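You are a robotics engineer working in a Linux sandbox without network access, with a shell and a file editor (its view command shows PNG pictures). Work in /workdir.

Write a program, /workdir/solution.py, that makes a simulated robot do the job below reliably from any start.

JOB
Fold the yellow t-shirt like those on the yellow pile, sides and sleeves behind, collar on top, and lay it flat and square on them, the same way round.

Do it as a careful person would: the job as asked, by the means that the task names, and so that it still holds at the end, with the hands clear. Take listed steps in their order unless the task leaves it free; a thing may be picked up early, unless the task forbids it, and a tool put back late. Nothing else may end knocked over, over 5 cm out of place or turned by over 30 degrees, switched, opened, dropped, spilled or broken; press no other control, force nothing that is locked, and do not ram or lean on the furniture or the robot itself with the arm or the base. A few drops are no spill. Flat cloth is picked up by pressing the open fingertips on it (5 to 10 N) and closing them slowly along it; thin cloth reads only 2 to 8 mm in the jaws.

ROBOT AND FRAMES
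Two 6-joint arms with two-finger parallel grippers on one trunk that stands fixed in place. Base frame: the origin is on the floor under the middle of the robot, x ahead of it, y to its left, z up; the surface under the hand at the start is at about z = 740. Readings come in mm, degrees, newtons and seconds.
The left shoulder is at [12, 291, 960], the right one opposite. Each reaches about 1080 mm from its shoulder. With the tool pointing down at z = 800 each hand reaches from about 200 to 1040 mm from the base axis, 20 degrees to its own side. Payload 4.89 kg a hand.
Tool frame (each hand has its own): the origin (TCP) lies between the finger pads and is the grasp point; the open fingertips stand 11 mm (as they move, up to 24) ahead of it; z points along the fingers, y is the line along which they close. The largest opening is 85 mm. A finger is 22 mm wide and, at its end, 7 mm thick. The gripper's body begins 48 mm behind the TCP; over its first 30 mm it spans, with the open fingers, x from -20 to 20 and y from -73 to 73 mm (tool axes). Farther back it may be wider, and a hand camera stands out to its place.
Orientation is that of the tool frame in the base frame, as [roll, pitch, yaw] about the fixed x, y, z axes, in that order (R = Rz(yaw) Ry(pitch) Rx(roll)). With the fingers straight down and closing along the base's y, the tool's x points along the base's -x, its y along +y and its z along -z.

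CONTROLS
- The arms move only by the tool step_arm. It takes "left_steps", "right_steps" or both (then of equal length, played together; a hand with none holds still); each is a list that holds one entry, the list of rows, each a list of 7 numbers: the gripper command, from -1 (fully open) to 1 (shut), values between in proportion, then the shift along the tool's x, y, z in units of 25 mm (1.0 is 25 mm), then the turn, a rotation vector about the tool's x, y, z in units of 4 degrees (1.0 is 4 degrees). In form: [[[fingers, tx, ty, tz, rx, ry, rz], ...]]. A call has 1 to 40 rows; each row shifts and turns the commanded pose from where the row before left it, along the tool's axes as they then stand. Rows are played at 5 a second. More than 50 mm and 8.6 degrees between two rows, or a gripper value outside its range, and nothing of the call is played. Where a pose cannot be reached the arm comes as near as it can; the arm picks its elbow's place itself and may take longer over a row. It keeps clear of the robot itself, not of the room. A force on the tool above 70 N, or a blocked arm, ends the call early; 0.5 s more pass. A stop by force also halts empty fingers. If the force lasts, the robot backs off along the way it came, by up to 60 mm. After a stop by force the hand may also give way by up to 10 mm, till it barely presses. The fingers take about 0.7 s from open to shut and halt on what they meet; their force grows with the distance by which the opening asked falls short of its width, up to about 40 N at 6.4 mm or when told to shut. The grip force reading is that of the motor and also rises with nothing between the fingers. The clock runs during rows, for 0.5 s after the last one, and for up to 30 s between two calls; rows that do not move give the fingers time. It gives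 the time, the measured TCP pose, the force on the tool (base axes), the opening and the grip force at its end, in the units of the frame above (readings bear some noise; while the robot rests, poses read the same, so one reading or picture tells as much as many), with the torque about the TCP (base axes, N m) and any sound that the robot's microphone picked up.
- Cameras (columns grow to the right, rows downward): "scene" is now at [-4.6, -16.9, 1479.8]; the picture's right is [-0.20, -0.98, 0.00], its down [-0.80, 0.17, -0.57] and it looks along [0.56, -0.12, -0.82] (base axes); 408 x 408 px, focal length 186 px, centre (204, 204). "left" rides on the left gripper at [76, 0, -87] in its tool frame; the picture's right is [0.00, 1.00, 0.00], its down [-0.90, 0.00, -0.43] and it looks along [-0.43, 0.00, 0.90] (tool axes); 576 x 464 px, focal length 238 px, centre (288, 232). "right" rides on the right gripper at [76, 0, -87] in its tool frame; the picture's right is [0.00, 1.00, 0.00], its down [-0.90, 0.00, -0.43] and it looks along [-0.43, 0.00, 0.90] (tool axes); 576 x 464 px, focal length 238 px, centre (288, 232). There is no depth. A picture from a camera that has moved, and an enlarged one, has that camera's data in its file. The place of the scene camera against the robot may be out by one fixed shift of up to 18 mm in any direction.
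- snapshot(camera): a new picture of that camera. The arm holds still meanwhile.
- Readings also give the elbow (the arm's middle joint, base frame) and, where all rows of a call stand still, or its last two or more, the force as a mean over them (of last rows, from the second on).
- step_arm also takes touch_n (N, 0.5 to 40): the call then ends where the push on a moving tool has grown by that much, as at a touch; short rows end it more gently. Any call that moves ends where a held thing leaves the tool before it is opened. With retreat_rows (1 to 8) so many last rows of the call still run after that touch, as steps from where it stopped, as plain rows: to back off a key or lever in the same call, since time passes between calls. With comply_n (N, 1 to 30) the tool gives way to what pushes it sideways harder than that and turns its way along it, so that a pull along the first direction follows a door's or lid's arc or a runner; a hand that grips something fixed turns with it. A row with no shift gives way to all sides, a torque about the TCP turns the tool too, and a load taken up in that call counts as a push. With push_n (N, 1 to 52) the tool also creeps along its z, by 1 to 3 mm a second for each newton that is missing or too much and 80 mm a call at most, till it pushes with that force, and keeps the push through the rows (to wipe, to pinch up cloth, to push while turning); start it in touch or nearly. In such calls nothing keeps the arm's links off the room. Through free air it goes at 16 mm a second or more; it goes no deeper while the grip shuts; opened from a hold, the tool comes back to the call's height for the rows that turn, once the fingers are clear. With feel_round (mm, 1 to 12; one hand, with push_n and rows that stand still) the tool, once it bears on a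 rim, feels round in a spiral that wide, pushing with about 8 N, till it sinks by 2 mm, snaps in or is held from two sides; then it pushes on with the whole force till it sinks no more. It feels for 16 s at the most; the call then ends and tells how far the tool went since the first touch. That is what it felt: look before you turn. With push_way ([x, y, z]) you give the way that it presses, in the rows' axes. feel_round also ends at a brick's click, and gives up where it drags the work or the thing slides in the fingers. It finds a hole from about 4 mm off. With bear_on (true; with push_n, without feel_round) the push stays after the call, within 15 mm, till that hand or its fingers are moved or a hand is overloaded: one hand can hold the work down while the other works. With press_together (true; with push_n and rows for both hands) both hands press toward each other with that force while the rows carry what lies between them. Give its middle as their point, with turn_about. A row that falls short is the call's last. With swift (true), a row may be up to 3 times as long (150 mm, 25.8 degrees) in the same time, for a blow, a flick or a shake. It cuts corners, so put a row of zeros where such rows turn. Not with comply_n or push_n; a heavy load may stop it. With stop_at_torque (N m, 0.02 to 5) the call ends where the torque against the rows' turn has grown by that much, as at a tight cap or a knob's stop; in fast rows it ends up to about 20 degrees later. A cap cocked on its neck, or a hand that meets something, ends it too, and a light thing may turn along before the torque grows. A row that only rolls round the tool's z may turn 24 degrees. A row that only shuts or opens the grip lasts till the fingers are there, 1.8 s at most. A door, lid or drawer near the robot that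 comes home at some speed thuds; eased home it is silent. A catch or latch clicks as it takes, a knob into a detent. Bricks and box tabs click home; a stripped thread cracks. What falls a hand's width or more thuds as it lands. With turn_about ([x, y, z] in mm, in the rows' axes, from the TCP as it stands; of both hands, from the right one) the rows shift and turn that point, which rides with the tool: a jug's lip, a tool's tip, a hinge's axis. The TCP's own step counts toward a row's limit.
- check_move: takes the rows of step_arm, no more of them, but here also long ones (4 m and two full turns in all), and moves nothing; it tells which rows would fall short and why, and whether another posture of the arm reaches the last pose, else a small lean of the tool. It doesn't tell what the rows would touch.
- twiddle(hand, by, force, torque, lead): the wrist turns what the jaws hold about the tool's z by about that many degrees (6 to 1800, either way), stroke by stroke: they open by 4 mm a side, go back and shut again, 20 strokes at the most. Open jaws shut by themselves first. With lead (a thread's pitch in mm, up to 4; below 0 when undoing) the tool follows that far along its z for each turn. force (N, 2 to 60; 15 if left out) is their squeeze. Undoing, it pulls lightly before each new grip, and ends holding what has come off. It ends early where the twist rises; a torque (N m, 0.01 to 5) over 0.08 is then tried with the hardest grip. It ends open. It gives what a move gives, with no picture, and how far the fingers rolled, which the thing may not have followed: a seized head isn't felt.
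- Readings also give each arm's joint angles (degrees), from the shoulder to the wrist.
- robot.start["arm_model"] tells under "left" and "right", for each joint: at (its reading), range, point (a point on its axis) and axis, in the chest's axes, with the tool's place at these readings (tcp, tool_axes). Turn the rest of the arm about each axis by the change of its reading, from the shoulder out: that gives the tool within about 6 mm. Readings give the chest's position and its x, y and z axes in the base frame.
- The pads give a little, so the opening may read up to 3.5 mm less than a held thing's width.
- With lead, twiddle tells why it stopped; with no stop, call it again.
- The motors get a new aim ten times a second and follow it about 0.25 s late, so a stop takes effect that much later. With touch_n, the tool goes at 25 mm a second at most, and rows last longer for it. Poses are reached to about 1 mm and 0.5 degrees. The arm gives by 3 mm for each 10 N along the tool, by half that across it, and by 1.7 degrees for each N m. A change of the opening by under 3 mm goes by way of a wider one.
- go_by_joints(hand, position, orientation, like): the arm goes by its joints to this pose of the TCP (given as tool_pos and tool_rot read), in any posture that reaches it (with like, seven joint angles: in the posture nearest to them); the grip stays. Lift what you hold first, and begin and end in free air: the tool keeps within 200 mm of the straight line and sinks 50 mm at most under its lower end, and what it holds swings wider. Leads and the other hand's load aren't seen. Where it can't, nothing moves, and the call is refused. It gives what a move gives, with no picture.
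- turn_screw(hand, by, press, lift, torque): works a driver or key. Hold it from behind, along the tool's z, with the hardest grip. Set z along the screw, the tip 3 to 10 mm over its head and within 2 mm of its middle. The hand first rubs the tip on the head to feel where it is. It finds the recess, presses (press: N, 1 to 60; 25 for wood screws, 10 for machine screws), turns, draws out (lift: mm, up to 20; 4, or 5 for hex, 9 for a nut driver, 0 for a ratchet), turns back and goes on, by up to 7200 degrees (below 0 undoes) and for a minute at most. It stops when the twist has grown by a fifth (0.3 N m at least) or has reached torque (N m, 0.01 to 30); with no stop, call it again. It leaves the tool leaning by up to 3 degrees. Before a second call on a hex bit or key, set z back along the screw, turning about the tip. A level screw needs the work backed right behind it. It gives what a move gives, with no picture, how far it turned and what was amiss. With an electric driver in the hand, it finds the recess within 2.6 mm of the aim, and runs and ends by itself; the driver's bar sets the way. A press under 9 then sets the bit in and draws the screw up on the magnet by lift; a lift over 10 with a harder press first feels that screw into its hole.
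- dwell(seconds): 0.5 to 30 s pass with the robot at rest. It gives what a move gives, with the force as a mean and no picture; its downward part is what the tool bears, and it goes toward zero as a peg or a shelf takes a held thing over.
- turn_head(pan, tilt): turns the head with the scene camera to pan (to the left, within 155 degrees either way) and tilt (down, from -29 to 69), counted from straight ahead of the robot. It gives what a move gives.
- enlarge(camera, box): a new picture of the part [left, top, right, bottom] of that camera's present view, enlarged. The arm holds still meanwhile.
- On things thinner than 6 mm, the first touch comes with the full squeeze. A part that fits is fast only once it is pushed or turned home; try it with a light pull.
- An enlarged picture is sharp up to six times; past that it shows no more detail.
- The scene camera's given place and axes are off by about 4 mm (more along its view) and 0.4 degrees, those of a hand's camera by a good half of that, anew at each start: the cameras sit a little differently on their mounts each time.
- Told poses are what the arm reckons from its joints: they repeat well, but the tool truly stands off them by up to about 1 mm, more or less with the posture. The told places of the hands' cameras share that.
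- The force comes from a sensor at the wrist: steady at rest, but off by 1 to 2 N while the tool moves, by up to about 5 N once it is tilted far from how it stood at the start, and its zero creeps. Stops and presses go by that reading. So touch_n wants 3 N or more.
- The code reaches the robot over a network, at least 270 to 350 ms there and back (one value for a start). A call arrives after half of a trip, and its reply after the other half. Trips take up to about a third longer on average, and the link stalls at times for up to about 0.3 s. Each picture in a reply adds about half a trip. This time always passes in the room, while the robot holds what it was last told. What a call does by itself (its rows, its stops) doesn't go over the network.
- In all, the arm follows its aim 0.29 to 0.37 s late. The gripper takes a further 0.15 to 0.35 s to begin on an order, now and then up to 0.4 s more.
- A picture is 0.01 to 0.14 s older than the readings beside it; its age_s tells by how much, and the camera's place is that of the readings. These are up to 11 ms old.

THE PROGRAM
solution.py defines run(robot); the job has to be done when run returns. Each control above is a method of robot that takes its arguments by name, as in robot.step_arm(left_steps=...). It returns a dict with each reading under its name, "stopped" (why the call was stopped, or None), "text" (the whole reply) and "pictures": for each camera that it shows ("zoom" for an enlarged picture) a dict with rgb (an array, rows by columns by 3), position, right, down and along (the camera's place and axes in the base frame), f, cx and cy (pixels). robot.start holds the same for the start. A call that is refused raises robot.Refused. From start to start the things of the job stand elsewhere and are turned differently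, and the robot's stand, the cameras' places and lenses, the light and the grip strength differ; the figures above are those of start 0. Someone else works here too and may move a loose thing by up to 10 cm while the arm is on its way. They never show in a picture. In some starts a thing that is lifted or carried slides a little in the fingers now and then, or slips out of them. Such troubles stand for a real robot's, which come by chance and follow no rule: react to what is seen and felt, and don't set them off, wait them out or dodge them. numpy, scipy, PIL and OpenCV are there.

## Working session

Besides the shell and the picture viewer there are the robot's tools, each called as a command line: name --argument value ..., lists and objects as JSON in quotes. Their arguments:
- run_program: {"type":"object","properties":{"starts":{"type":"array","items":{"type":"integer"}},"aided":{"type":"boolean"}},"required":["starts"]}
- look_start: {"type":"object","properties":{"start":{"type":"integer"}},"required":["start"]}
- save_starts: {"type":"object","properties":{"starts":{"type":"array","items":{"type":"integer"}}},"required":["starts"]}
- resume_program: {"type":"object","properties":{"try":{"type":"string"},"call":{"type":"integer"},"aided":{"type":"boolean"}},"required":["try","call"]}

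Start 0 reads:
time_s: 0.0
left_tool_pos: [644.2, 58.9, 1009.1]
left_tool_rot: [180.0, 0.0, 180.0]
left_force: [0.0, 0.0, 0.0]
left_ft_torque: [0.0, 0.0, 0.0]
left_gripper_width: 85.2
left_finger_force: 0.1
left_joint angles: [20.5, 26.8, 0.0, 76.2, 103.0, 90.0, 20.5]
left_elbow: [237.0, 346.1, 1339.1]
right_tool_pos: [413.5, -378.1, 1016.2]
right_tool_rot: [179.9, 0.1, -180.0]
right_force: [0.0, 0.0, 0.0]
right_ft_torque: [0.0, 0.0, 0.0]
right_gripper_width: 85.2
right_finger_force: 0.1
right_joint angles: [-15.5, -20.6, 0.0, 125.4, 104.8, 89.9, -15.4]
right_elbow: [-82.0, -372.8, 1357.9]
chest position: [-0.2, -0.0, 960.1]
chest axes: [[1.0, 0.0, 0.0], [0.0, 1.0, 0.0], [0.0, 0.0, 1.0]]
head pan, tilt: [-11.7, 55.0]
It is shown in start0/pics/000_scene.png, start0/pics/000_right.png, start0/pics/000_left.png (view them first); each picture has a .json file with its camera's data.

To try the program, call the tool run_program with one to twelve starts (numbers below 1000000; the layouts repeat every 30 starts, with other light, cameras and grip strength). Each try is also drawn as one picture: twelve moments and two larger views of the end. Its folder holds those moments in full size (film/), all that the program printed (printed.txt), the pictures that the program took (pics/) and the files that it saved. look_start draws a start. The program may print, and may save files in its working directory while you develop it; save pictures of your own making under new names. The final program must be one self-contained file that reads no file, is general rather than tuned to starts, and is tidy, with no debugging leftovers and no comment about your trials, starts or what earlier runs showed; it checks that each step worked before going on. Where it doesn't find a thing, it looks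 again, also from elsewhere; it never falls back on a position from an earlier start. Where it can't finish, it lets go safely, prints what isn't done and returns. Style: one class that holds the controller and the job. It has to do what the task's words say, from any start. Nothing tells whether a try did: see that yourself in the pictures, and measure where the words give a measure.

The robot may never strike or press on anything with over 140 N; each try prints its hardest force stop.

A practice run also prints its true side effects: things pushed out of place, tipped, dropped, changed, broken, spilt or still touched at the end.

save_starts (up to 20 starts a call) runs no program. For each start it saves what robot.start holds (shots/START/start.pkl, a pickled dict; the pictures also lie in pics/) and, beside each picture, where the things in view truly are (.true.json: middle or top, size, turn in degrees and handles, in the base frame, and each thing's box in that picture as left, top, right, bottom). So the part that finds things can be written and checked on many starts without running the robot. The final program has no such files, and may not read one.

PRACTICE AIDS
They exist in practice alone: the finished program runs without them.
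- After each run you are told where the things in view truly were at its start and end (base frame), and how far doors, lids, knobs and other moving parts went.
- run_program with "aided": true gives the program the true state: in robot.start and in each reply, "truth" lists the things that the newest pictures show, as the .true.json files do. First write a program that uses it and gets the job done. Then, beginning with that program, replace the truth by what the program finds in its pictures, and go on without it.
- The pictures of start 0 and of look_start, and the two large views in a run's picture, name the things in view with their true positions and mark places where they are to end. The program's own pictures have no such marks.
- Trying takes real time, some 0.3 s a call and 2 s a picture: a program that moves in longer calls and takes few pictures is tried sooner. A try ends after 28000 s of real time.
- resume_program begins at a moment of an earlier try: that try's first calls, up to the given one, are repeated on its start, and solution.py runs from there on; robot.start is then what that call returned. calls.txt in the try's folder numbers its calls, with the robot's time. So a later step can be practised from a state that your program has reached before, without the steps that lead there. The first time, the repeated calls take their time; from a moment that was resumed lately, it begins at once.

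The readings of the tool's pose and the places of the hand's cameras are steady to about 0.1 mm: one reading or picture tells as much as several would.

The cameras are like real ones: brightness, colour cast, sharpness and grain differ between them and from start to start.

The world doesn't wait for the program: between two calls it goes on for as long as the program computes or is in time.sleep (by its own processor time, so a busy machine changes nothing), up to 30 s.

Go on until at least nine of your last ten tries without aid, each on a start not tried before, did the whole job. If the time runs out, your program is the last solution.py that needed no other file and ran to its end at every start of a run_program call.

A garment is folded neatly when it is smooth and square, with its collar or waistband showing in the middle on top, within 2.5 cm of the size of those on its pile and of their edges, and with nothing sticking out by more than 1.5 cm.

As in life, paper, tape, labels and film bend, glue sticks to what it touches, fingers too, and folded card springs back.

```bash
cd /workdir; ls -laR . | head -50; cat start0/pics/*.json; nproc; free -g; python3 -V
```

```text
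.:
total 16
drwxr-xr-x  4 agent agent 4096 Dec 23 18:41 .
drwxr-xr-x 22 root  root  4096 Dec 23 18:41 ..
drwxr-xr-x  2 agent agent 4096 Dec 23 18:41 pics
drwxr-xr-x  3 agent agent 4096 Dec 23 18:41 start0

./pics:
total 8
drwxr-xr-x 2 agent agent 4096 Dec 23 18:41 .
drwxr-xr-x 4 agent agent 4096 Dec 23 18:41 ..

./start0:
total 12
drwxr-xr-x 3 agent agent 4096 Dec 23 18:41 .
drwxr-xr-x 4 agent agent 4096 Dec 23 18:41 ..
drwxr-xr-x 2 agent agent 4096 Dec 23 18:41 pics

./start0/pics:
total 936
drwxr-xr-x 2 agent agent   4096 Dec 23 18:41 .
drwxr-xr-x 3 agent agent   4096 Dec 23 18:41 ..
-rw-r--r-- 1 agent agent    191 Jan  1  1970 000_left.json
-rw-r--r-- 1 agent agent 351425 Jan  1  1970 000_left.png
-rw-r--r-- 1 agent agent    193 Jan  1  1970 000_right.json
-rw-r--r-- 1 agent agent 350219 Jan  1  1970 000_right.png
-rw-r--r-- 1 agent agent    196 Jan  1  1970 000_scene.json
-rw-r--r-- 1 agent agent 229924 Jan  1  1970 000_scene.png
{"position": [567.9, 58.1, 1095.1], "right": [-0.0001, 1.0, 0.0014], "down": [0.902, -0.0005, 0.4318], "along": [0.4318, 0.0013, -0.902], "f": 237.8, "cx": 288.0, "cy": 232.0, "age_s": 0.117}{"position": [337.4, -378.0, 1103.3], "right": [0.0014, 1.0, 0.0017], "down": [0.9018, -0.002, 0.4323], "along": [0.4323, 0.0009, -0.9018], "f": 237.8, "cx": 288.0, "cy": 232.0, "age_s": 0.129}{"position": [-4.6, -16.9, 1479.8], "right": [-0.2027, -0.9792, 0.0], "down": [-0.8025, 0.1661, -0.5731], "along": [0.5612, -0.1162, -0.8195], "f": 186.4, "cx": 204.0, "cy": 204.0, "age_s": 0.116}2
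               total        used        free      shared  buff/cache   available
Mem:               3           0           3           0           0           3
Swap:              0           0           0
Python 3.13.15
```

View /workdir/start0/pics/000_scene.png

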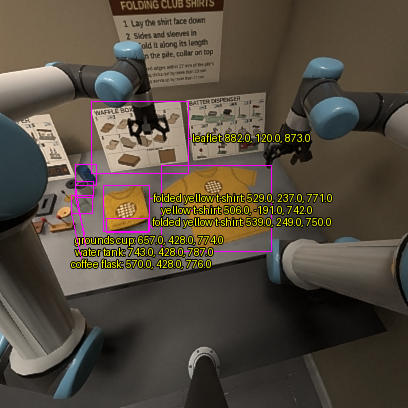

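View /workdir/start0/pics/000_right.png

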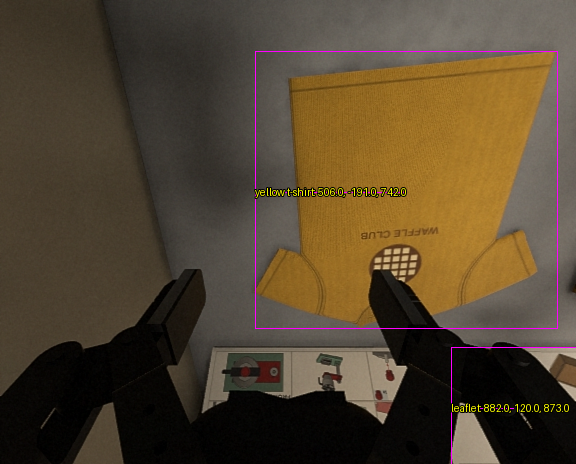

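View /workdir/start0/pics/000_left.png

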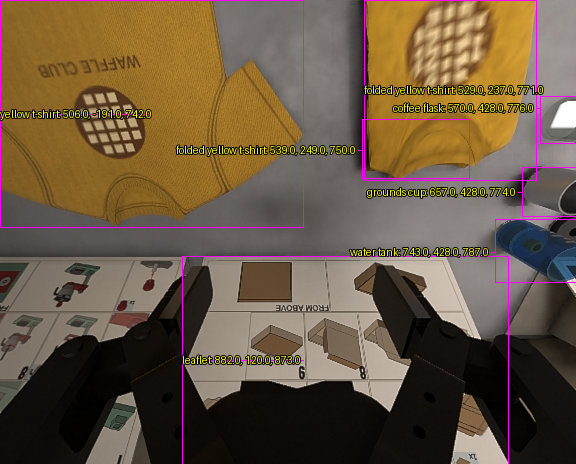

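save_starts --starts '[0,1,2,3,4,5,6,7,8,9,10,11,12,13,14,15,16,17,18,19]'

```text
shots/0: start.pkl, pics/000_scene.true.json, pics/000_right.true.json, pics/000_left.true.json
shots/1: start.pkl, pics/000_scene.true.json, pics/000_right.true.json, pics/000_left.true.json
shots/2: start.pkl, pics/000_scene.true.json, pics/000_right.true.json, pics/000_left.true.json
shots/3: start.pkl, pics/000_scene.true.json, pics/000_right.true.json, pics/000_left.true.json
shots/4: start.pkl, pics/000_scene.true.json, pics/000_right.true.json, pics/000_left.true.json
shots/5: start.pkl, pics/000_scene.true.json, pics/000_right.true.json, pics/000_left.true.json
shots/6: start.pkl, pics/000_scene.true.json, pics/000_right.true.json, pics/000_left.true.json
shots/7: start.pkl, pics/000_scene.true.json, pics/000_right.true.json, pics/000_left.true.json
shots/8: start.pkl, pics/000_scene.true.json, pics/000_right.true.json, pics/000_left.true.json
shots/9: start.pkl, pics/000_scene.true.json, pics/000_right.true.json, pics/000_left.true.json
shots/10: start.pkl, pics/000_scene.true.json, pics/000_right.true.json, pics/000_left.true.json
shots/11: start.pkl, pics/000_scene.true.json, pics/000_right.true.json, pics/000_left.true.json
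shots/12: start.pkl, pics/000_scene.true.json, pics/000_right.true.json, pics/000_left.true.json
shots/13: start.pkl, pics/000_scene.true.json, pics/000_right.true.json, pics/000_left.true.json
shots/14: start.pkl, pics/000_scene.true.json, pics/000_right.true.json, pics/000_left.true.json
shots/15: start.pkl, pics/000_scene.true.json, pics/000_right.true.json, pics/000_left.true.json
shots/16: start.pkl, pics/000_scene.true.json, pics/000_right.true.json, pics/000_left.true.json
shots/17: start.pkl, pics/000_scene.true.json, pics/000_right.true.json, pics/000_left.true.json
shots/18: start.pkl, pics/000_scene.true.json, pics/000_right.true.json, pics/000_left.true.json
shots/19: start.pkl, pics/000_scene.true.json, pics/000_right.true.json, pics/000_left.true.json
```

look_start --start 1

```text
time_s: 0.0
left_tool_pos: [560.2, -23.1, 1014.8]
left_tool_rot: [-179.9, 0.1, 179.9]
left_force: [0.0, 0.0, 0.0]
left_ft_torque: [0.0, 0.0, 0.0]
left_gripper_width: 85.3
left_finger_force: 0.1
left_joint angles: [30.0, 24.0, 0.0, 79.5, 103.7, 90.0, 29.9]
left_elbow: [205.8, 327.8, 1348.1]
right_tool_pos: [425.7, -363.4, 992.1]
right_tool_rot: [180.0, 0.0, -180.0]
right_force: [0.0, 0.0, 0.0]
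right_ft_torque: [0.0, 0.0, 0.0]
right_gripper_width: 85.3
right_finger_force: 0.0
right_joint angles: [-12.5, -17.0, 0.0, 126.7, 109.7, 90.0, -12.5]
right_elbow: [-60.0, -386.3, 1366.0]
chest position: [-0.0, -0.2, 960.1]
chest axes: [[1.0, 0.0004, 0.0], [-0.0004, 1.0, 0.0], [0.0, 0.0, 1.0]]
head pan, tilt: [-25.9, 58.2]
pictures: runs/002_start1/pics/000_scene.png, runs/002_start1/pics/000_right.png, runs/002_start1/pics/000_left.png
```

save_starts --starts '[20,21,22,23,24,25,26,27,28,29,30,31,32,33,34,35,36,37,38,39]'

```text
shots/20: start.pkl, pics/000_scene.true.json, pics/000_right.true.json, pics/000_left.true.json
shots/21: start.pkl, pics/000_scene.true.json, pics/000_right.true.json, pics/000_left.true.json
shots/22: start.pkl, pics/000_scene.true.json, pics/000_right.true.json, pics/000_left.true.json
shots/23: start.pkl, pics/000_scene.true.json, pics/000_right.true.json, pics/000_left.true.json
shots/24: start.pkl, pics/000_scene.true.json, pics/000_right.true.json, pics/000_left.true.json
shots/25: start.pkl, pics/000_scene.true.json, pics/000_right.true.json, pics/000_left.true.json
shots/26: start.pkl, pics/000_scene.true.json, pics/000_right.true.json, pics/000_left.true.json
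shots/27: start.pkl, pics/000_scene.true.json, pics/000_right.true.json, pics/000_left.true.json
shots/28: start.pkl, pics/000_scene.true.json, pics/000_right.true.json, pics/000_left.true.json
shots/29: start.pkl, pics/000_scene.true.json, pics/000_right.true.json, pics/000_left.true.json
shots/30: start.pkl, pics/000_scene.true.json, pics/000_right.true.json, pics/000_left.true.json
shots/31: start.pkl, pics/000_scene.true.json, pics/000_right.true.json, pics/000_left.true.json
shots/32: start.pkl, pics/000_scene.true.json, pics/000_right.true.json, pics/000_left.true.json
shots/33: start.pkl, pics/000_scene.true.json, pics/000_right.true.json, pics/000_left.true.json
shots/34: start.pkl, pics/000_scene.true.json, pics/000_right.true.json, pics/000_left.true.json
shots/35: start.pkl, pics/000_scene.true.json, pics/000_right.true.json, pics/000_left.true.json
shots/36: start.pkl, pics/000_scene.true.json, pics/000_right.true.json, pics/000_left.true.json
shots/37: start.pkl, pics/000_scene.true.json, pics/000_right.true.json, pics/000_left.true.json
shots/38: start.pkl, pics/000_scene.true.json, pics/000_right.true.json, pics/000_left.true.json
shots/39: start.pkl, pics/000_scene.true.json, pics/000_right.true.json, pics/000_left.true.json
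```

```bash
cd /workdir; ls shots/0 shots/0/pics; cat shots/0/pics/*.true.json; python3 -c "
import pickle
s=pickle.load(open('shots/0/start.pkl','rb'))
for k,v in s.items():
    if k!='pictures': print(k,':',v)
print(s['pictures']['scene'].keys())
"; pip list 2>/dev/null
```

```text
shots/0:
pics
start.pkl

shots/0/pics:
000_left.json
000_left.png
000_left.true.json
000_right.json
000_right.png
000_right.true.json
000_scene.json
000_scene.png
000_scene.true.json
{"time_s": 0.0, "things": [{"name": "yellow t-shirt", "centre": [506.0, -191.0, 742.0], "corners": [[261.0, -46.0, 742.0], [290.0, -377.0, 742.0], [642.0, -433.0, 743.0], [598.0, 70.0, 743.0]], "top_z": 748.0, "own_corners": [[261.0, -46.0, 742.0], [290.0, -377.0, 742.0], [642.0, -433.0, 743.0], [598.0, 70.0, 743.0]], "lies_open": 1.0, "neck": [708.0, -174.0, 742.0], "box": [0, 0, 303, 227]}, {"name": "leaflet", "centre": [882.0, 120.0, 873.0], "size": [420.0, 193.0, 265.0], "yaw": -90.0, "tilt": 0, "foot_top_z": [740.0, 1005.0], "box": [182, 256, 508, 464]}, {"name": "folded yellow t-shirt", "centre": [529.0, 237.0, 771.0], "size": [189.0, 229.0, 21.0], "yaw": -79.0, "tilt": 0, "foot_top_z": [761.0, 782.0], "box": [364, 0, 536, 180]}, {"name": "folded yellow t-shirt", "centre": [539.0, 249.0, 750.0], "size": [189.0, 229.0, 21.0], "yaw": -82.0, "tilt": 0, "foot_top_z": [738.0, 762.0], "box": [362, 119, 469, 178]}, {"name": "grounds cup", "centre": [657.0, 428.0, 774.0], "size": [54.0, 54.0, 68.0], "yaw": -90.0, "tilt": 0, "foot_top_z": [740.0, 808.0], "box": [522, 167, 576, 216]}, {"name": "water tank", "centre": [743.0, 428.0, 787.0], "size": [56.0, 56.0, 95.0], "yaw": -90.0, "tilt": 0, "foot_top_z": [740.0, 835.0], "box": [495, 219, 576, 282]}, {"name": "coffee flask", "centre": [570.0, 428.0, 776.0], "size":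 [54.0, 54.0, 72.0], "yaw": -90.0, "tilt": 0, "foot_top_z": [740.0, 812.0], "box": [540, 96, 576, 143]}]}{"time_s": 0.0, "things": [{"name": "yellow t-shirt", "centre": [506.0, -191.0, 742.0], "corners": [[261.0, -46.0, 742.0], [290.0, -377.0, 742.0], [642.0, -433.0, 743.0], [598.0, 70.0, 743.0]], "top_z": 748.0, "own_corners": [[261.0, -46.0, 742.0], [290.0, -377.0, 742.0], [642.0, -433.0, 743.0], [598.0, 70.0, 743.0]], "lies_open": 1.0, "neck": [708.0, -174.0, 742.0], "box": [255, 51, 557, 328]}, {"name": "leaflet", "centre": [882.0, 120.0, 873.0], "size": [420.0, 193.0, 265.0], "yaw": -90.0, "tilt": 0, "foot_top_z": [740.0, 1005.0], "box": [451, 347, 576, 464]}, {"name": "folded yellow t-shirt", "centre": [529.0, 237.0, 771.0], "size": [189.0, 229.0, 21.0], "yaw": -79.0, "tilt": 0, "foot_top_z": [761.0, 782.0]}, {"name": "folded yellow t-shirt", "centre": [539.0, 249.0, 750.0], "size": [189.0, 229.0, 21.0], "yaw": -82.0, "tilt": 0, "foot_top_z": [738.0, 762.0]}, {"name": "grounds cup", "centre": [657.0, 428.0, 774.0], "size": [54.0, 54.0, 68.0], "yaw": -90.0, "tilt": 0, "foot_top_z": [740.0, 808.0]}, {"name": "water tank", "centre": [743.0, 428.0, 787.0], "size": [56.0, 56.0, 95.0], "yaw": -90.0, "tilt": 0, "foot_top_z": [740.0, 835.0]}, {"name": "coffee flask", "centre": [570.0, 428.0, 776.0], "size": [54.0, 54.0, 72.0], "yaw": -90.0, "tilt": 0, "foot_top_z": [740.0, 812.0]}]}{"time_s": 0.0, "things": [{"name": "yellow t-shirt", "centre": [506.0, -191.0, 742.0], "corners": [[261.0, -46.0, 742.0], [290.0, -377.0, 742.0], [642.0, -433.0, 743.0], [598.0, 70.0, 743.0]], "top_z": 748.0, "own_corners": [[261.0, -46.0, 742.0], [290.0, -377.0, 742.0], [642.0, -433.0, 743.0], [598.0, 70.0, 743.0]], "lies_open": 1.0, "neck": [708.0, -174.0, 742.0], "box": [161, 165, 271, 251]},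 {"name": "leaflet", "centre": [882.0, 120.0, 873.0], "size": [420.0, 193.0, 265.0], "yaw": -90.0, "tilt": 0, "foot_top_z": [740.0, 1005.0], "box": [91, 101, 188, 173]}, {"name": "folded yellow t-shirt", "centre": [529.0, 237.0, 771.0], "size": [189.0, 229.0, 21.0], "yaw": -79.0, "tilt": 0, "foot_top_z": [761.0, 782.0], "box": [103, 185, 149, 231]}, {"name": "folded yellow t-shirt", "centre": [539.0, 249.0, 750.0], "size": [189.0, 229.0, 21.0], "yaw": -82.0, "tilt": 0, "foot_top_z": [738.0, 762.0], "box": [106, 218, 148, 232]}, {"name": "grounds cup", "centre": [657.0, 428.0, 774.0], "size": [54.0, 54.0, 68.0], "yaw": -90.0, "tilt": 0, "foot_top_z": [740.0, 808.0], "box": [75, 181, 93, 197]}, {"name": "water tank", "centre": [743.0, 428.0, 787.0], "size": [56.0, 56.0, 95.0], "yaw": -90.0, "tilt": 0, "foot_top_z": [740.0, 835.0], "box": [75, 164, 96, 185]}, {"name": "coffee flask", "centre": [570.0, 428.0, 776.0], "size": [54.0, 54.0, 72.0], "yaw": -90.0, "tilt": 0, "foot_top_z": [740.0, 812.0], "box": [71, 195, 92, 213]}]}stopped : None
text : time_s: 0.0
left_tool_pos: [644.2, 58.9, 1009.1]
left_tool_rot: [180.0, 0.0, 180.0]
left_force: [0.0, 0.0, 0.0]
left_ft_torque: [0.0, 0.0, 0.0]
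left_gripper_width: 85.2
left_finger_force: 0.1
left_joint angles: [20.5, 26.8, 0.0, 76.2, 103.0, 90.0, 20.5]
left_elbow: [237.0, 346.1, 1339.1]
right_tool_pos: [413.5, -378.1, 1016.2]
right_tool_rot: [179.9, 0.1, -180.0]
right_force: [0.0, 0.0, 0.0]
right_ft_torque: [0.0, 0.0, 0.0]
right_gripper_width: 85.2
right_finger_force: 0.1
right_joint angles: [-15.5, -20.6, 0.0, 125.4, 104.8, 89.9, -15.4]
right_elbow: [-82.0, -372.8, 1357.9]
chest position: [-0.2, -0.0, 960.1]
chest axes: [[1.0, 0.0, 0.0], [0.0, 1.0, 0.0], [0.0, 0.0, 1.0]]
head pan, tilt: [-11.7, 55.0]
time_s : 0.0
left_tool_pos : [644.2, 58.9, 1009.1]
left_tool_rot : [180.0, 0.0, 180.0]
left_force : [0.0, 0.0, 0.0]
left_ft_torque : [0.0, 0.0, 0.0]
left_gripper_width : 85.2
left_finger_force : 0.1
left_joint angles : [20.5, 26.8, 0.0, 76.2, 103.0, 90.0, 20.5]
left_elbow : [237.0, 346.1, 1339.1]
right_tool_pos : [413.5, -378.1, 1016.2]
right_tool_rot : [179.9, 0.1, -180.0]
right_force : [0.0, 0.0, 0.0]
right_ft_torque : [0.0, 0.0, 0.0]
right_gripper_width : 85.2
right_finger_force : 0.1
right_joint angles : [-15.5, -20.6, 0.0, 125.4, 104.8, 89.9, -15.4]
right_elbow : [-82.0, -372.8, 1357.9]
chest position : [-0.2, -0.0, 960.1]
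chest axes : [[1.0, 0.0, 0.0], [0.0, 1.0, 0.0], [0.0, 0.0, 1.0]]
head pan, tilt : [-11.7, 55.0]
arm_model : {'left': {'at': [20.49, 26.81, 0.0, 76.21, 103.01, 90.05, 20.53], 'range': [[-170.0, 170.0], [-95.0, 112.0], [0.0, 0.0], [2.0, 164.0], [-66.0, 273.0], [-170.0, 170.0], [-175.0, 175.0]], 'point': [[60.0, 420.0, 0.0], [11.7, 290.7, 0.0], [11.7, 290.7, 0.0], [237.1, 346.3, 379.3], [594.9, 212.6, 291.0], [550.4, 93.7, 291.0], [644.1, 58.8, 191.0]], 'axis': [[0.0, 0.0, -1.0], [0.3501, 0.9367, 0.0], [0.0, 0.0, 0.0], [0.3501, 0.9367, 0.0], [-0.3501, -0.9367, 0.0], [0.9367, -0.3501, -0.0001], [-0.0003, -0.0008, 1.0]], 'slides': [False, False, False, False, False, False, False], 'tcp': [644.2, 58.9, 49.0], 'tool_axes': [[-1.0, -0.0007, -0.0003], [-0.0007, 1.0, 0.0008], [0.0003, 0.0008, -1.0]]}, 'right': {'at': [-15.46, -20.63, 0.0, 125.37, 104.79, 89.92, -15.41], 'range': [[-170.0, 170.0], [-95.0, 112.0], [0.0, 0.0], [2.0, 164.0], [-66.0, 273.0], [-170.0, 170.0], [-175.0, 175.0]], 'point': [[60.0, -420.0, 0.0], [96.8, -287.0, 0.0], [96.8, -287.0, 0.0], [-82.4, -373.4, 397.8], [283.0, -474.4, 298.0], [316.8, -352.0, 298.0], [413.3, -378.5, 198.1]], 'axis': [[0.0, 0.0, 1.0], [0.2665, 0.9638, 0.0], [0.0, 0.0, 0.0], [0.2665, 0.9638, 0.0], [-0.2665, -0.9638, 0.0], [-0.9638, 0.2665, -0.0008], [0.0012, 0.0012, -1.0]], 'slides': [False, False, False, False, False, False, False], 'tcp': [413.5, -378.3, 56.0], 'tool_axes': [[-1.0, 0.0008, -0.0012], [0.0008, 1.0, 0.0012], [0.0012, 0.0012, -1.0]]}}
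dict_keys(['position', 'right', 'down', 'along', 'f', 'cx', 'cy', 'age_s', 'rgb'])
```

```bash
cd /workdir; mkdir -p dev; cat > dev/overview.py <<'E'
import pickle, json, numpy as np, cv2
ims=[]
for s in range(40):
    st=pickle.load(open(f'shots/{s}/start.pkl','rb'))
    th={}
    for c in ['scene','left','right']:
        for t in json.load(open(f'shots/{s}/pics/000_{c}.true.json'))['things']:
            th[(t['name'],tuple(t['centre']))]=t
    print('---',s, st['left_tool_pos'],st['right_tool_pos'],st['head pan, tilt'], st['chest position'])
    for t in th.values():
        if 'corners' in t:
            c=np.array(t['own_corners']); n=np.array(t['neck'])
            hm=(c[0]+c[1])/2
            d=n-hm
            print('  ',t['name'],t['centre'],'hemw %.0f span %.0f len %.0f ang %.1f'%(np.linalg.norm(c[0]-c[1]),np.linalg.norm(c[2]-c[3]),np.linalg.norm(d),np.degrees(np.arctan2(d[1],d[0]))), 'open',t['lies_open'],'top',t['top_z'], c[:,:2].tolist())
        elif 'shirt' in t['name']:
            print('  ',t['name'],t['centre'],t['size'],t['yaw'],t['foot_top_z'])
    print('    others:',[(t['name'],t['centre'][:2]) for t in th.values() if 'shirt' not in t['name']])
    im=st['pictures']['scene']['rgb'].copy()
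    cv2.putText(im,str(s),(5,25),0,0.9,(255,255,255),2)
    ims.append(im)
for k in range(4):
    g=ims[k*12:(k+1)*12]
    while len(g)<12: g.append(np.zeros_like(ims[0]))
    cv2.imwrite(f'dev/ov{k}.png',np.vstack([np.hstack(g[i*4:i*4+4]) for i in range(3)])[:,:,::-1])
E
python3 dev/overview.py
```

```text
--- 0 [644.2, 58.9, 1009.1] [413.5, -378.1, 1016.2] [-11.7, 55.0] [-0.2, -0.0, 960.1]
   yellow t-shirt [506.0, -191.0, 742.0] hemw 332 span 505 len 434 ang 5.0 open 1.0 top 748.0 [[261.0, -46.0], [290.0, -377.0], [642.0, -433.0], [598.0, 70.0]]
   folded yellow t-shirt [529.0, 237.0, 771.0] [189.0, 229.0, 21.0] -79.0 [761.0, 782.0]
   folded yellow t-shirt [539.0, 249.0, 750.0] [189.0, 229.0, 21.0] -82.0 [738.0, 762.0]
    others: [('leaflet', [882.0, 120.0]), ('grounds cup', [657.0, 428.0]), ('water tank', [743.0, 428.0]), ('coffee flask', [570.0, 428.0])]
--- 1 [560.2, -23.1, 1014.8] [425.7, -363.4, 992.1] [-25.9, 58.2] [-0.0, -0.2, 960.1]
   yellow t-shirt [478.0, -222.0, 742.0] hemw 333 span 505 len 435 ang -7.8 open 1.0 top 750.0 [[271.0, -25.0], [226.0, -355.0], [558.0, -487.0], [626.0, 13.0]]
   folded yellow t-shirt [451.0, 255.0, 771.0] [189.0, 229.0, 21.0] -93.0 [761.0, 782.0]
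   folded yellow t-shirt [461.0, 255.0, 750.0] [189.0, 229.0, 21.0] -95.0 [738.0, 762.0]
    others: [('leaflet', [882.0, 120.0])]
--- 2 [559.9, -17.2, 1004.3] [400.8, -481.5, 1020.6] [-26.3, 55.9] [0.2, 0.0, 959.9]
   yellow t-shirt [485.0, -310.0, 742.0] hemw 333 span 505 len 434 ang 6.0 open 1.0 top 749.0 [[237.0, -169.0], [273.0, -500.0], [626.0, -549.0], [572.0, -47.0]]
   folded yellow t-shirt [487.0, 121.0, 771.0] [189.0, 229.0, 21.0] -88.0 [761.0, 782.0]
   folded yellow t-shirt [497.0, 126.0, 750.0] [189.0, 229.0, 21.0] -90.0 [738.0, 762.0]
    others: [('leaflet', [882.0, 20.0]), ('coffee flask', [570.0, 328.0]), ('grounds cup', [657.0, 328.0]), ('water tank', [743.0, 328.0])]
--- 3 [646.1, 15.4, 976.4] [428.9, -444.1, 998.0] [-9.7, 61.9] [-0.0, -0.0, 960.0]
   yellow t-shirt [515.0, -213.0, 742.0] hemw 333 span 505 len 434 ang 0.7 open 1.0 top 749.0 [[282.0, -49.0], [286.0, -382.0], [633.0, -464.0], [626.0, 41.0]]
   folded yellow t-shirt [479.0, 224.0, 771.0] [189.0, 229.0, 21.0] -85.0 [761.0, 782.0]
   folded yellow t-shirt [491.0, 231.0, 750.0] [189.0, 229.0, 21.0] -88.0 [738.0, 762.0]
    others: [('leaflet', [882.0, 120.0]), ('leaflet', [882.0, -330.0])]
--- 4 [597.0, 64.4, 1017.2] [399.4, -393.0, 973.5] [-22.5, 59.2] [-0.1, -0.0, 960.0]
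   yellow t-shirt [506.0, -227.0, 742.0] hemw 333 span 505 len 434 ang 7.7 open 1.0 top 748.0 [[254.0, -93.0], [299.0, -423.0], [654.0, -462.0], [586.0, 38.0]]
   folded yellow t-shirt [518.0, 226.0, 771.0] [189.0, 229.0, 21.0] -104.0 [761.0, 782.0]
   folded yellow t-shirt [528.0, 226.0, 750.0] [189.0, 229.0, 21.0] -107.0 [738.0, 762.0]
    others: [('leaflet', [882.0, 120.0]), ('coffee flask', [570.0, 428.0]), ('grounds cup', [657.0, 428.0])]
--- 5 [559.7, 30.5, 1072.3] [400.6, -392.7, 1042.9] [-21.2, 52.2] [0.0, -0.1, 959.9]
   yellow t-shirt [513.0, -197.0, 742.0] hemw 333 span 504 len 434 ang -9.7 open 1.0 top 751.0 [[313.0, 6.0], [257.0, -322.0], [584.0, -464.0], [668.0, 33.0]]
   folded yellow t-shirt [618.0, 230.0, 771.0] [189.0, 229.0, 21.0] -78.0 [761.0, 782.0]
   folded yellow t-shirt [629.0, 242.0, 750.0] [189.0, 229.0, 21.0] -81.0 [738.0, 762.0]
    others: [('leaflet', [882.0, 120.0])]
--- 6 [641.3, 83.1, 1013.1] [505.7, -428.0, 1024.8] [-29.6, 50.4] [-0.2, 0.1, 959.9]
   yellow t-shirt [519.0, -224.0, 742.0] hemw 332 span 504 len 434 ang -2.5 open 1.0 top 748.0 [[295.0, -48.0], [281.0, -380.0], [623.0, -481.0], [645.0, 23.0]]
   folded yellow t-shirt [575.0, 257.0, 771.0] [189.0, 229.0, 21.0] -100.0 [761.0, 782.0]
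   folded yellow t-shirt [585.0, 255.0, 750.0] [189.0, 229.0, 21.0] -103.0 [738.0, 762.0]
    others: [('leaflet', [882.0, 120.0]), ('grounds cup', [657.0, 428.0]), ('water tank', [743.0, 428.0]), ('coffee flask', [570.0, 428.0]), ('leaflet', [882.0, -330.0])]
--- 7 [560.0, 9.3, 1031.1] [430.9, -358.6, 992.4] [-29.2, 56.4] [-0.0, -0.1, 959.9]
   yellow t-shirt [486.0, -213.0, 742.0] hemw 333 span 505 len 434 ang -12.4 open 1.0 top 748.0 [[296.0, -1.0], [224.0, -326.0], [544.0, -484.0], [652.0, 9.0]]
   folded yellow t-shirt [582.0, 236.0, 771.0] [189.0, 229.0, 21.0] -75.0 [761.0, 782.0]
   folded yellow t-shirt [592.0, 249.0, 750.0] [189.0, 229.0, 21.0] -78.0 [738.0, 762.0]
    others: [('leaflet', [882.0, 120.0])]
--- 8 [559.9, -21.4, 1054.4] [435.7, -527.4, 1072.2] [-27.8, 55.0] [-0.0, 0.1, 960.0]
   yellow t-shirt [512.0, -302.0, 742.0] hemw 333 span 504 len 434 ang -2.3 open 1.0 top 749.0 [[288.0, -126.0], [274.0, -459.0], [617.0, -559.0], [637.0, -55.0]]
   folded yellow t-shirt [519.0, 115.0, 771.0] [189.0, 229.0, 21.0] -72.0 [761.0, 782.0]
   folded yellow t-shirt [528.0, 125.0, 750.0] [189.0, 229.0, 21.0] -74.0 [738.0, 762.0]
    others: [('leaflet', [932.0, 20.0])]
--- 9 [556.9, 61.8, 1072.6] [446.0, -339.6, 1003.6] [-22.2, 54.0] [-0.1, -0.1, 960.0]
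   yellow t-shirt [496.0, -228.0, 742.0] hemw 334 span 505 len 434 ang -7.5 open 1.0 top 749.0 [[288.0, -32.0], [245.0, -363.0], [577.0, -493.0], [643.0, 8.0]]
   folded yellow t-shirt [428.0, 228.0, 771.0] [189.0, 229.0, 21.0] -102.0 [761.0, 782.0]
   folded yellow t-shirt [438.0, 226.0, 750.0] [189.0, 229.0, 21.0] -105.0 [738.0, 762.0]
    others: [('leaflet', [882.0, 120.0])]
--- 10 [560.4, 3.6, 1071.5] [401.4, -391.1, 1042.6] [-16.9, 53.3] [-0.0, -0.0, 960.1]
   yellow t-shirt [551.0, -188.0, 742.0] hemw 332 span 504 len 434 ang -2.0 open 1.0 top 748.0 [[326.0, -14.0], [314.0, -346.0], [657.0, -444.0], [675.0, 60.0]]
   folded yellow t-shirt [615.0, 220.0, 771.0] [189.0, 229.0, 21.0] -82.0 [761.0, 782.0]
   folded yellow t-shirt [626.0, 230.0, 750.0] [189.0, 229.0, 21.0] -84.0 [738.0, 762.0]
    others: []
--- 11 [560.2, -15.2, 1068.0] [454.6, -451.6, 1075.7] [-24.2, 54.2] [-0.1, -0.0, 960.1]
   yellow t-shirt [548.0, -302.0, 742.0] hemw 333 span 505 len 434 ang 10.9 open 1.0 top 748.0 [[289.0, -182.0], [352.0, -509.0], [709.0, -528.0], [613.0, -32.0]]
   folded yellow t-shirt [594.0, 131.0, 771.0] [189.0, 229.0, 21.0] -96.0 [761.0, 782.0]
   folded yellow t-shirt [604.0, 129.0, 750.0] [189.0, 229.0, 21.0] -98.0 [738.0, 762.0]
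    others: [('leaflet', [932.0, 20.0])]
--- 12 [560.2, -18.1, 1064.1] [401.1, -392.3, 993.8] [-18.9, 58.8] [-0.2, -0.0, 960.0]
   yellow t-shirt [502.0, -225.0, 742.0] hemw 334 span 504 len 435 ang 3.5 open 1.0 top 748.0 [[261.0, -73.0], [281.0, -406.0], [632.0, -470.0], [601.0, 33.0]]
   folded yellow t-shirt [580.0, 234.0, 771.0] [189.0, 229.0, 21.0] -78.0 [761.0, 782.0]
   folded yellow t-shirt [591.0, 246.0, 750.0] [189.0, 229.0, 21.0] -80.0 [738.0, 762.0]
    others: [('leaflet', [882.0, 120.0])]
--- 13 [641.9, 74.6, 991.6] [422.4, -368.8, 1022.1] [-21.4, 61.8] [0.0, -0.0, 959.9]
   yellow t-shirt [490.0, -221.0, 742.0] hemw 333 span 504 len 435 ang -13.0 open 1.0 top 750.0 [[302.0, -7.0], [227.0, -331.0], [544.0, -493.0], [659.0, -2.0]]
   folded yellow t-shirt [630.0, 223.0, 771.0] [189.0, 229.0, 21.0] -87.0 [761.0, 782.0]
   folded yellow t-shirt [641.0, 229.0, 750.0] [189.0, 229.0, 21.0] -89.0 [738.0, 762.0]
    others: [('leaflet', [882.0, 120.0]), ('grounds cup', [657.0, 428.0]), ('water tank', [743.0, 428.0]), ('coffee flask', [570.0, 428.0])]
--- 14 [642.9, 68.7, 1000.0] [385.4, -407.9, 988.8] [-14.7, 61.9] [0.1, -0.1, 960.0]
   yellow t-shirt [451.0, -169.0, 742.0] hemw 333 span 504 len 435 ang -1.6 open 1.0 top 748.0 [[224.0, 4.0], [215.0, -329.0], [559.0, -424.0], [573.0, 80.0]]
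   folded yellow t-shirt [544.0, 245.0, 771.0] [189.0, 229.0, 21.0] -95.0 [761.0, 782.0]
   folded yellow t-shirt [554.0, 244.0, 750.0] [189.0, 229.0, 21.0] -98.0 [738.0, 762.0]
    others: [('leaflet', [882.0, 120.0]), ('grounds cup', [657.0, 428.0]), ('water tank', [743.0, 428.0]), ('coffee flask', [570.0, 428.0])]
--- 15 [596.8, 70.8, 1014.3] [382.3, -410.1, 1079.8] [-27.1, 55.1] [-0.1, -0.0, 959.9]
   yellow t-shirt [512.0, -214.0, 742.0] hemw 333 span 505 len 434 ang -7.1 open 1.0 top 748.0 [[303.0, -20.0], [262.0, -350.0], [595.0, -478.0], [657.0, 23.0]]
   folded yellow t-shirt [573.0, 238.0, 771.0] [189.0, 229.0, 21.0] -117.0 [761.0, 782.0]
   folded yellow t-shirt [582.0, 242.0, 750.0] [189.0, 229.0, 21.0] -119.0 [738.0, 762.0]
    others: [('leaflet', [882.0, 120.0]), ('coffee flask', [570.0, 428.0]), ('grounds cup', [657.0, 428.0])]
--- 16 [627.8, -7.5, 985.0] [497.3, -433.0, 1008.5] [-17.8, 59.7] [-0.0, -0.0, 960.0]
   yellow t-shirt [463.0, -179.0, 742.0] hemw 333 span 505 len 434 ang 7.1 open 1.0 top 748.0 [[213.0, -43.0], [254.0, -373.0], [608.0, -415.0], [546.0, 86.0]]
   folded yellow t-shirt [493.0, 219.0, 771.0] [189.0, 229.0, 21.0] -95.0 [761.0, 782.0]
   folded yellow t-shirt [503.0, 217.0, 750.0] [189.0, 229.0, 21.0] -97.0 [738.0, 762.0]
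    others: [('leaflet', [882.0, 120.0]), ('leaflet', [882.0, -330.0])]
--- 17 [559.7, 24.5, 1015.7] [376.5, -415.2, 986.3] [-18.4, 53.9] [-0.1, -0.1, 959.9]
   yellow t-shirt [494.0, -220.0, 742.0] hemw 333 span 504 len 434 ang 7.1 open 1.0 top 749.0 [[244.0, -84.0], [285.0, -414.0], [639.0, -456.0], [576.0, 44.0]]
   folded yellow t-shirt [576.0, 243.0, 771.0] [189.0, 229.0, 21.0] -87.0 [761.0, 782.0]
   folded yellow t-shirt [587.0, 249.0, 750.0] [189.0, 229.0, 21.0] -89.0 [738.0, 762.0]
    others: [('leaflet', [882.0, 120.0])]
--- 18 [560.2, -5.8, 1081.0] [424.3, -365.6, 1071.3] [-15.0, 56.7] [-0.0, -0.1, 960.1]
   yellow t-shirt [564.0, -216.0, 742.0] hemw 332 span 504 len 435 ang 1.8 open 1.0 top 749.0 [[327.0, -57.0], [338.0, -389.0], [687.0, -464.0], [671.0, 40.0]]
   folded yellow t-shirt [656.0, 227.0, 771.0] [189.0, 229.0, 21.0] -114.0 [761.0, 782.0]
   folded yellow t-shirt [665.0, 232.0, 750.0] [189.0, 229.0, 21.0] -116.0 [738.0, 762.0]
    others: []
--- 19 [560.4, -18.8, 1070.1] [447.3, -423.8, 1039.0] [-16.6, 57.8] [0.2, 0.0, 959.8]
   yellow t-shirt [486.0, -189.0, 742.0] hemw 333 span 504 len 434 ang 7.5 open 1.0 top 749.0 [[235.0, -54.0], [278.0, -384.0], [633.0, -424.0], [567.0, 76.0]]
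   folded yellow t-shirt [493.0, 228.0, 771.0] [189.0, 229.0, 21.0] -93.0 [761.0, 782.0]
   folded yellow t-shirt [503.0, 228.0, 750.0] [189.0, 229.0, 21.0] -96.0 [738.0, 762.0]
    others: [('leaflet', [882.0, 120.0])]
--- 20 [559.9, 9.8, 1015.1] [412.9, -379.3, 1062.8] [-23.2, 58.4] [-0.0, -0.1, 960.1]
   yellow t-shirt [467.0, -198.0, 742.0] hemw 333 span 505 len 435 ang -1.1 open 1.0 top 751.0 [[239.0, -27.0], [232.0, -360.0], [577.0, -453.0], [587.0, 52.0]]
   folded yellow t-shirt [553.0, 228.0, 771.0] [189.0, 229.0, 21.0] -88.0 [761.0, 782.0]
   folded yellow t-shirt [563.0, 233.0, 750.0] [189.0, 229.0, 21.0] -91.0 [738.0, 762.0]
    others: [('leaflet', [882.0, 120.0])]
--- 21 [643.1, 64.5, 1012.2] [471.0, -419.1, 1030.9] [-21.3, 51.8] [-0.1, 0.0, 960.1]
   yellow t-shirt [558.0, -188.0, 742.0] hemw 333 span 505 len 434 ang -7.8 open 1.0 top 748.0 [[352.0, 9.0], [306.0, -321.0], [637.0, -453.0], [706.0, 47.0]]
   folded yellow t-shirt [657.0, 260.0, 771.0] [189.0, 229.0, 21.0] -94.0 [761.0, 782.0]
   folded yellow t-shirt [667.0, 259.0, 750.0] [189.0, 229.0, 21.0] -97.0 [738.0, 762.0]
    others: [('leaflet', [932.0, 120.0]), ('coffee flask', [620.0, 428.0]), ('grounds cup', [707.0, 428.0])]
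--- 22 [560.3, -7.6, 1006.5] [445.7, -339.4, 1002.6] [-18.5, 58.2] [0.1, -0.1, 960.2]
   yellow t-shirt [545.0, -165.0, 742.0] hemw 332 span 504 len 434 ang 0.3 open 1.0 top 748.0 [[313.0, 0.0], [315.0, -332.0], [661.0, -416.0], [658.0, 88.0]]
   folded yellow t-shirt [469.0, 213.0, 771.0] [189.0, 229.0, 21.0] -76.0 [761.0, 782.0]
   folded yellow t-shirt [479.0, 225.0, 750.0] [189.0, 229.0, 21.0] -79.0 [738.0, 762.0]
    others: [('leaflet', [882.0, 120.0])]
--- 23 [560.7, -12.6, 1082.4] [390.1, -402.4, 994.5] [-23.5, 57.1] [0.0, 0.2, 960.1]
   yellow t-shirt [499.0, -225.0, 742.0] hemw 333 span 505 len 435 ang -8.5 open 1.0 top 748.0 [[295.0, -26.0], [245.0, -355.0], [575.0, -491.0], [650.0, 8.0]]
   folded yellow t-shirt [498.0, 251.0, 771.0] [189.0, 229.0, 21.0] -66.0 [761.0, 782.0]
   folded yellow t-shirt [506.0, 258.0, 750.0] [189.0, 229.0, 21.0] -68.0 [738.0, 762.0]
    others: [('leaflet', [882.0, 120.0])]
--- 24 [559.4, 33.1, 1030.0] [396.4, -396.1, 1040.1] [-13.2, 52.2] [0.0, -0.0, 960.1]
   yellow t-shirt [532.0, -168.0, 742.0] hemw 333 span 504 len 434 ang 0.3 open 1.0 top 748.0 [[300.0, -3.0], [302.0, -336.0], [648.0, -419.0], [645.0, 85.0]]
   folded yellow t-shirt [460.0, 253.0, 771.0] [189.0, 229.0, 21.0] -87.0 [761.0, 782.0]
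   folded yellow t-shirt [470.0, 258.0, 750.0] [189.0, 229.0, 21.0] -90.0 [738.0, 762.0]
    others: [('leaflet', [882.0, 120.0])]
--- 25 [642.7, 76.2, 992.5] [535.8, -429.2, 1033.9] [-11.8, 44.7] [0.0, -0.0, 960.0]
   yellow t-shirt [600.0, -201.0, 742.0] hemw 334 span 505 len 435 ang -3.4 open 1.0 top 748.0 [[379.0, -21.0], [359.0, -354.0], [700.0, -460.0], [730.0, 44.0]]
   folded yellow t-shirt [649.0, 252.0, 771.0] [189.0, 229.0, 21.0] -103.0 [761.0, 782.0]
   folded yellow t-shirt [659.0, 251.0, 750.0] [189.0, 229.0, 21.0] -106.0 [738.0, 762.0]
    others: [('leaflet', [982.0, 120.0]), ('coffee flask', [670.0, 428.0]), ('grounds cup', [757.0, 428.0]), ('drip needle', [580.0, 477.0])]
--- 26 [560.4, -15.2, 1023.9] [394.0, -398.5, 977.7] [-23.1, 57.0] [-0.2, 0.0, 960.1]
   yellow t-shirt [498.0, -208.0, 742.0] hemw 333 span 504 len 434 ang -7.4 open 1.0 top 749.0 [[290.0, -13.0], [247.0, -343.0], [579.0, -472.0], [644.0, 28.0]]
   folded yellow t-shirt [511.0, 245.0, 771.0] [189.0, 229.0, 21.0] -82.0 [761.0, 782.0]
   folded yellow t-shirt [522.0, 255.0, 750.0] [189.0, 229.0, 21.0] -84.0 [738.0, 762.0]
    others: [('leaflet', [882.0, 120.0])]
--- 27 [560.5, -12.2, 1059.6] [427.2, -363.9, 1052.9] [-25.0, 57.2] [-0.0, -0.1, 960.0]
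   yellow t-shirt [531.0, -229.0, 742.0] hemw 333 span 505 len 435 ang -0.9 open 1.0 top 749.0 [[302.0, -59.0], [297.0, -392.0], [640.0, -483.0], [649.0, 22.0]]
   folded yellow t-shirt [589.0, 243.0, 771.0] [189.0, 229.0, 21.0] -98.0 [761.0, 782.0]
   folded yellow t-shirt [598.0, 239.0, 750.0] [189.0, 229.0, 21.0] -101.0 [738.0, 762.0]
    others: [('leaflet', [882.0, 120.0])]
--- 28 [560.2, 7.1, 1056.1] [397.1, -395.6, 1011.3] [-20.6, 53.1] [0.2, 0.0, 960.0]
   yellow t-shirt [526.0, -184.0, 742.0] hemw 332 span 505 len 435 ang 3.2 open 1.0 top 748.0 [[286.0, -31.0], [304.0, -363.0], [655.0, -430.0], [627.0, 74.0]]
   folded yellow t-shirt [569.0, 232.0, 771.0] [189.0, 229.0, 21.0] -96.0 [761.0, 782.0]
   folded yellow t-shirt [579.0, 230.0, 750.0] [189.0, 229.0, 21.0] -98.0 [738.0, 762.0]
    others: [('leaflet', [882.0, 120.0])]
--- 29 [645.3, 50.2, 980.1] [385.4, -407.1, 988.1] [-22.7, 55.5] [0.1, -0.0, 960.1]
   yellow t-shirt [527.0, -227.0, 742.0] hemw 333 span 505 len 434 ang 2.7 open 1.0 top 748.0 [[288.0, -72.0], [304.0, -405.0], [654.0, -474.0], [630.0, 30.0]]
   folded yellow t-shirt [441.0, 269.0, 771.0] [189.0, 229.0, 21.0] -100.0 [761.0, 782.0]
   folded yellow t-shirt [451.0, 266.0, 750.0] [189.0, 229.0, 21.0] -103.0 [738.0, 762.0]
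    others: [('leaflet', [882.0, 120.0]), ('grounds cup', [657.0, 428.0]), ('water tank', [743.0, 428.0]), ('coffee flask', [570.0, 428.0])]
--- 30 [560.2, -23.0, 1047.9] [375.6, -415.8, 1030.9] [-24.2, 57.5] [0.2, -0.2, 959.9]
   yellow t-shirt [506.0, -191.0, 742.0] hemw 332 span 505 len 434 ang 5.0 open 1.0 top 748.0 [[261.0, -46.0], [290.0, -377.0], [643.0, -433.0], [598.0, 70.0]]
   folded yellow t-shirt [529.0, 237.0, 771.0] [189.0, 229.0, 21.0] -79.0 [761.0, 782.0]
   folded yellow t-shirt [539.0, 249.0, 750.0] [189.0, 229.0, 21.0] -82.0 [738.0, 762.0]
    others: [('leaflet', [882.0, 120.0])]
--- 31 [643.3, 68.4, 1004.0] [383.6, -408.7, 1025.9] [-26.7, 58.1] [-0.1, 0.0, 959.8]
   yellow t-shirt [478.0, -222.0, 742.0] hemw 333 span 505 len 435 ang -7.8 open 1.0 top 750.0 [[271.0, -25.0], [226.0, -355.0], [558.0, -487.0], [626.0, 13.0]]
   folded yellow t-shirt [451.0, 255.0, 771.0] [189.0, 229.0, 21.0] -93.0 [761.0, 782.0]
   folded yellow t-shirt [461.0, 255.0, 750.0] [189.0, 229.0, 21.0] -95.0 [738.0, 762.0]
    others: [('leaflet', [882.0, 120.0]), ('grounds cup', [657.0, 428.0]), ('water tank', [743.0, 428.0]), ('coffee flask', [570.0, 428.0])]
--- 32 [558.8, -41.3, 1061.0] [478.5, -501.0, 1037.4] [-30.4, 56.2] [0.1, 0.3, 960.0]
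   yellow t-shirt [485.0, -310.0, 742.0] hemw 333 span 505 len 434 ang 6.0 open 1.0 top 749.0 [[237.0, -169.0], [273.0, -500.0], [626.0, -549.0], [572.0, -47.0]]
   folded yellow t-shirt [487.0, 121.0, 771.0] [189.0, 229.0, 21.0] -88.0 [761.0, 782.0]
   folded yellow t-shirt [497.0, 126.0, 750.0] [189.0, 229.0, 21.0] -90.0 [738.0, 762.0]
    others: [('leaflet', [882.0, 20.0])]
--- 33 [559.0, 41.9, 1056.2] [390.9, -401.2, 1047.3] [-25.5, 58.4] [0.0, -0.0, 960.0]
   yellow t-shirt [515.0, -213.0, 742.0] hemw 333 span 505 len 434 ang 0.7 open 1.0 top 749.0 [[282.0, -49.0], [286.0, -382.0], [633.0, -464.0], [626.0, 41.0]]
   folded yellow t-shirt [479.0, 224.0, 771.0] [189.0, 229.0, 21.0] -85.0 [761.0, 782.0]
   folded yellow t-shirt [491.0, 231.0, 750.0] [189.0, 229.0, 21.0] -88.0 [738.0, 762.0]
    others: [('leaflet', [882.0, 120.0])]
--- 34 [600.7, 12.8, 1002.5] [426.0, -364.7, 1031.0] [-18.5, 57.2] [0.0, -0.1, 960.1]
   yellow t-shirt [506.0, -227.0, 742.0] hemw 333 span 505 len 434 ang 7.7 open 1.0 top 748.0 [[254.0, -93.0], [299.0, -423.0], [654.0, -462.0], [586.0, 38.0]]
   folded yellow t-shirt [518.0, 225.0, 771.0] [189.0, 229.0, 21.0] -104.0 [761.0, 782.0]
   folded yellow t-shirt [528.0, 225.0, 750.0] [189.0, 229.0, 21.0] -107.0 [738.0, 762.0]
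    others: [('leaflet', [882.0, 120.0])]
--- 35 [559.8, 26.5, 1043.9] [398.9, -393.9, 1033.5] [-25.4, 55.8] [-0.1, 0.1, 960.0]
   yellow t-shirt [513.0, -197.0, 742.0] hemw 333 span 504 len 434 ang -9.7 open 1.0 top 751.0 [[313.0, 6.0], [257.0, -322.0], [584.0, -464.0], [668.0, 33.0]]
   folded yellow t-shirt [618.0, 230.0, 771.0] [189.0, 229.0, 21.0] -78.0 [761.0, 782.0]
   folded yellow t-shirt [629.0, 242.0, 750.0] [189.0, 229.0, 21.0] -81.0 [738.0, 762.0]
    others: [('leaflet', [882.0, 120.0])]
--- 36 [560.3, -7.6, 1021.8] [505.7, -404.3, 989.9] [-26.6, 55.6] [-0.0, 0.1, 960.1]
   yellow t-shirt [519.0, -224.0, 742.0] hemw 332 span 504 len 434 ang -2.5 open 1.0 top 748.0 [[295.0, -48.0], [281.0, -380.0], [623.0, -481.0], [645.0, 23.0]]
   folded yellow t-shirt [575.0, 257.0, 771.0] [189.0, 229.0, 21.0] -100.0 [761.0, 782.0]
   folded yellow t-shirt [585.0, 255.0, 750.0] [189.0, 229.0, 21.0] -103.0 [738.0, 762.0]
    others: [('leaflet', [882.0, 120.0]), ('leaflet', [882.0, -330.0])]
--- 37 [558.7, 42.7, 1061.3] [422.3, -435.2, 1080.4] [-27.0, 55.4] [-0.1, -0.0, 959.9]
   yellow t-shirt [486.0, -213.0, 742.0] hemw 333 span 505 len 434 ang -12.4 open 1.0 top 748.0 [[296.0, -1.0], [224.0, -326.0], [544.0, -484.0], [652.0, 9.0]]
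   folded yellow t-shirt [582.0, 236.0, 771.0] [189.0, 229.0, 21.0] -75.0 [761.0, 782.0]
   folded yellow t-shirt [592.0, 249.0, 750.0] [189.0, 229.0, 21.0] -78.0 [738.0, 762.0]
    others: [('leaflet', [882.0, 120.0])]
--- 38 [557.3, -57.1, 1060.4] [398.6, -451.9, 990.5] [-31.4, 55.3] [0.1, 0.1, 960.0]
   yellow t-shirt [512.0, -302.0, 742.0] hemw 333 span 504 len 434 ang -2.3 open 1.0 top 749.0 [[288.0, -126.0], [274.0, -459.0], [617.0, -559.0], [637.0, -55.0]]
   folded yellow t-shirt [519.0, 115.0, 771.0] [189.0, 229.0, 21.0] -72.0 [761.0, 782.0]
   folded yellow t-shirt [528.0, 125.0, 750.0] [189.0, 229.0, 21.0] -74.0 [738.0, 762.0]
    others: [('leaflet', [932.0, 20.0])]
--- 39 [560.4, -7.4, 1042.2] [394.4, -398.5, 1010.0] [-25.6, 54.8] [-0.0, -0.0, 960.0]
   yellow t-shirt [496.0, -228.0, 742.0] hemw 334 span 505 len 434 ang -7.5 open 1.0 top 749.0 [[288.0, -32.0], [245.0, -363.0], [577.0, -493.0], [643.0, 8.0]]
   folded yellow t-shirt [428.0, 228.0, 771.0] [189.0, 229.0, 21.0] -102.0 [761.0, 782.0]
   folded yellow t-shirt [438.0, 226.0, 750.0] [189.0, 229.0, 21.0] -105.0 [738.0, 762.0]
    others: [('leaflet', [882.0, 120.0])]
```

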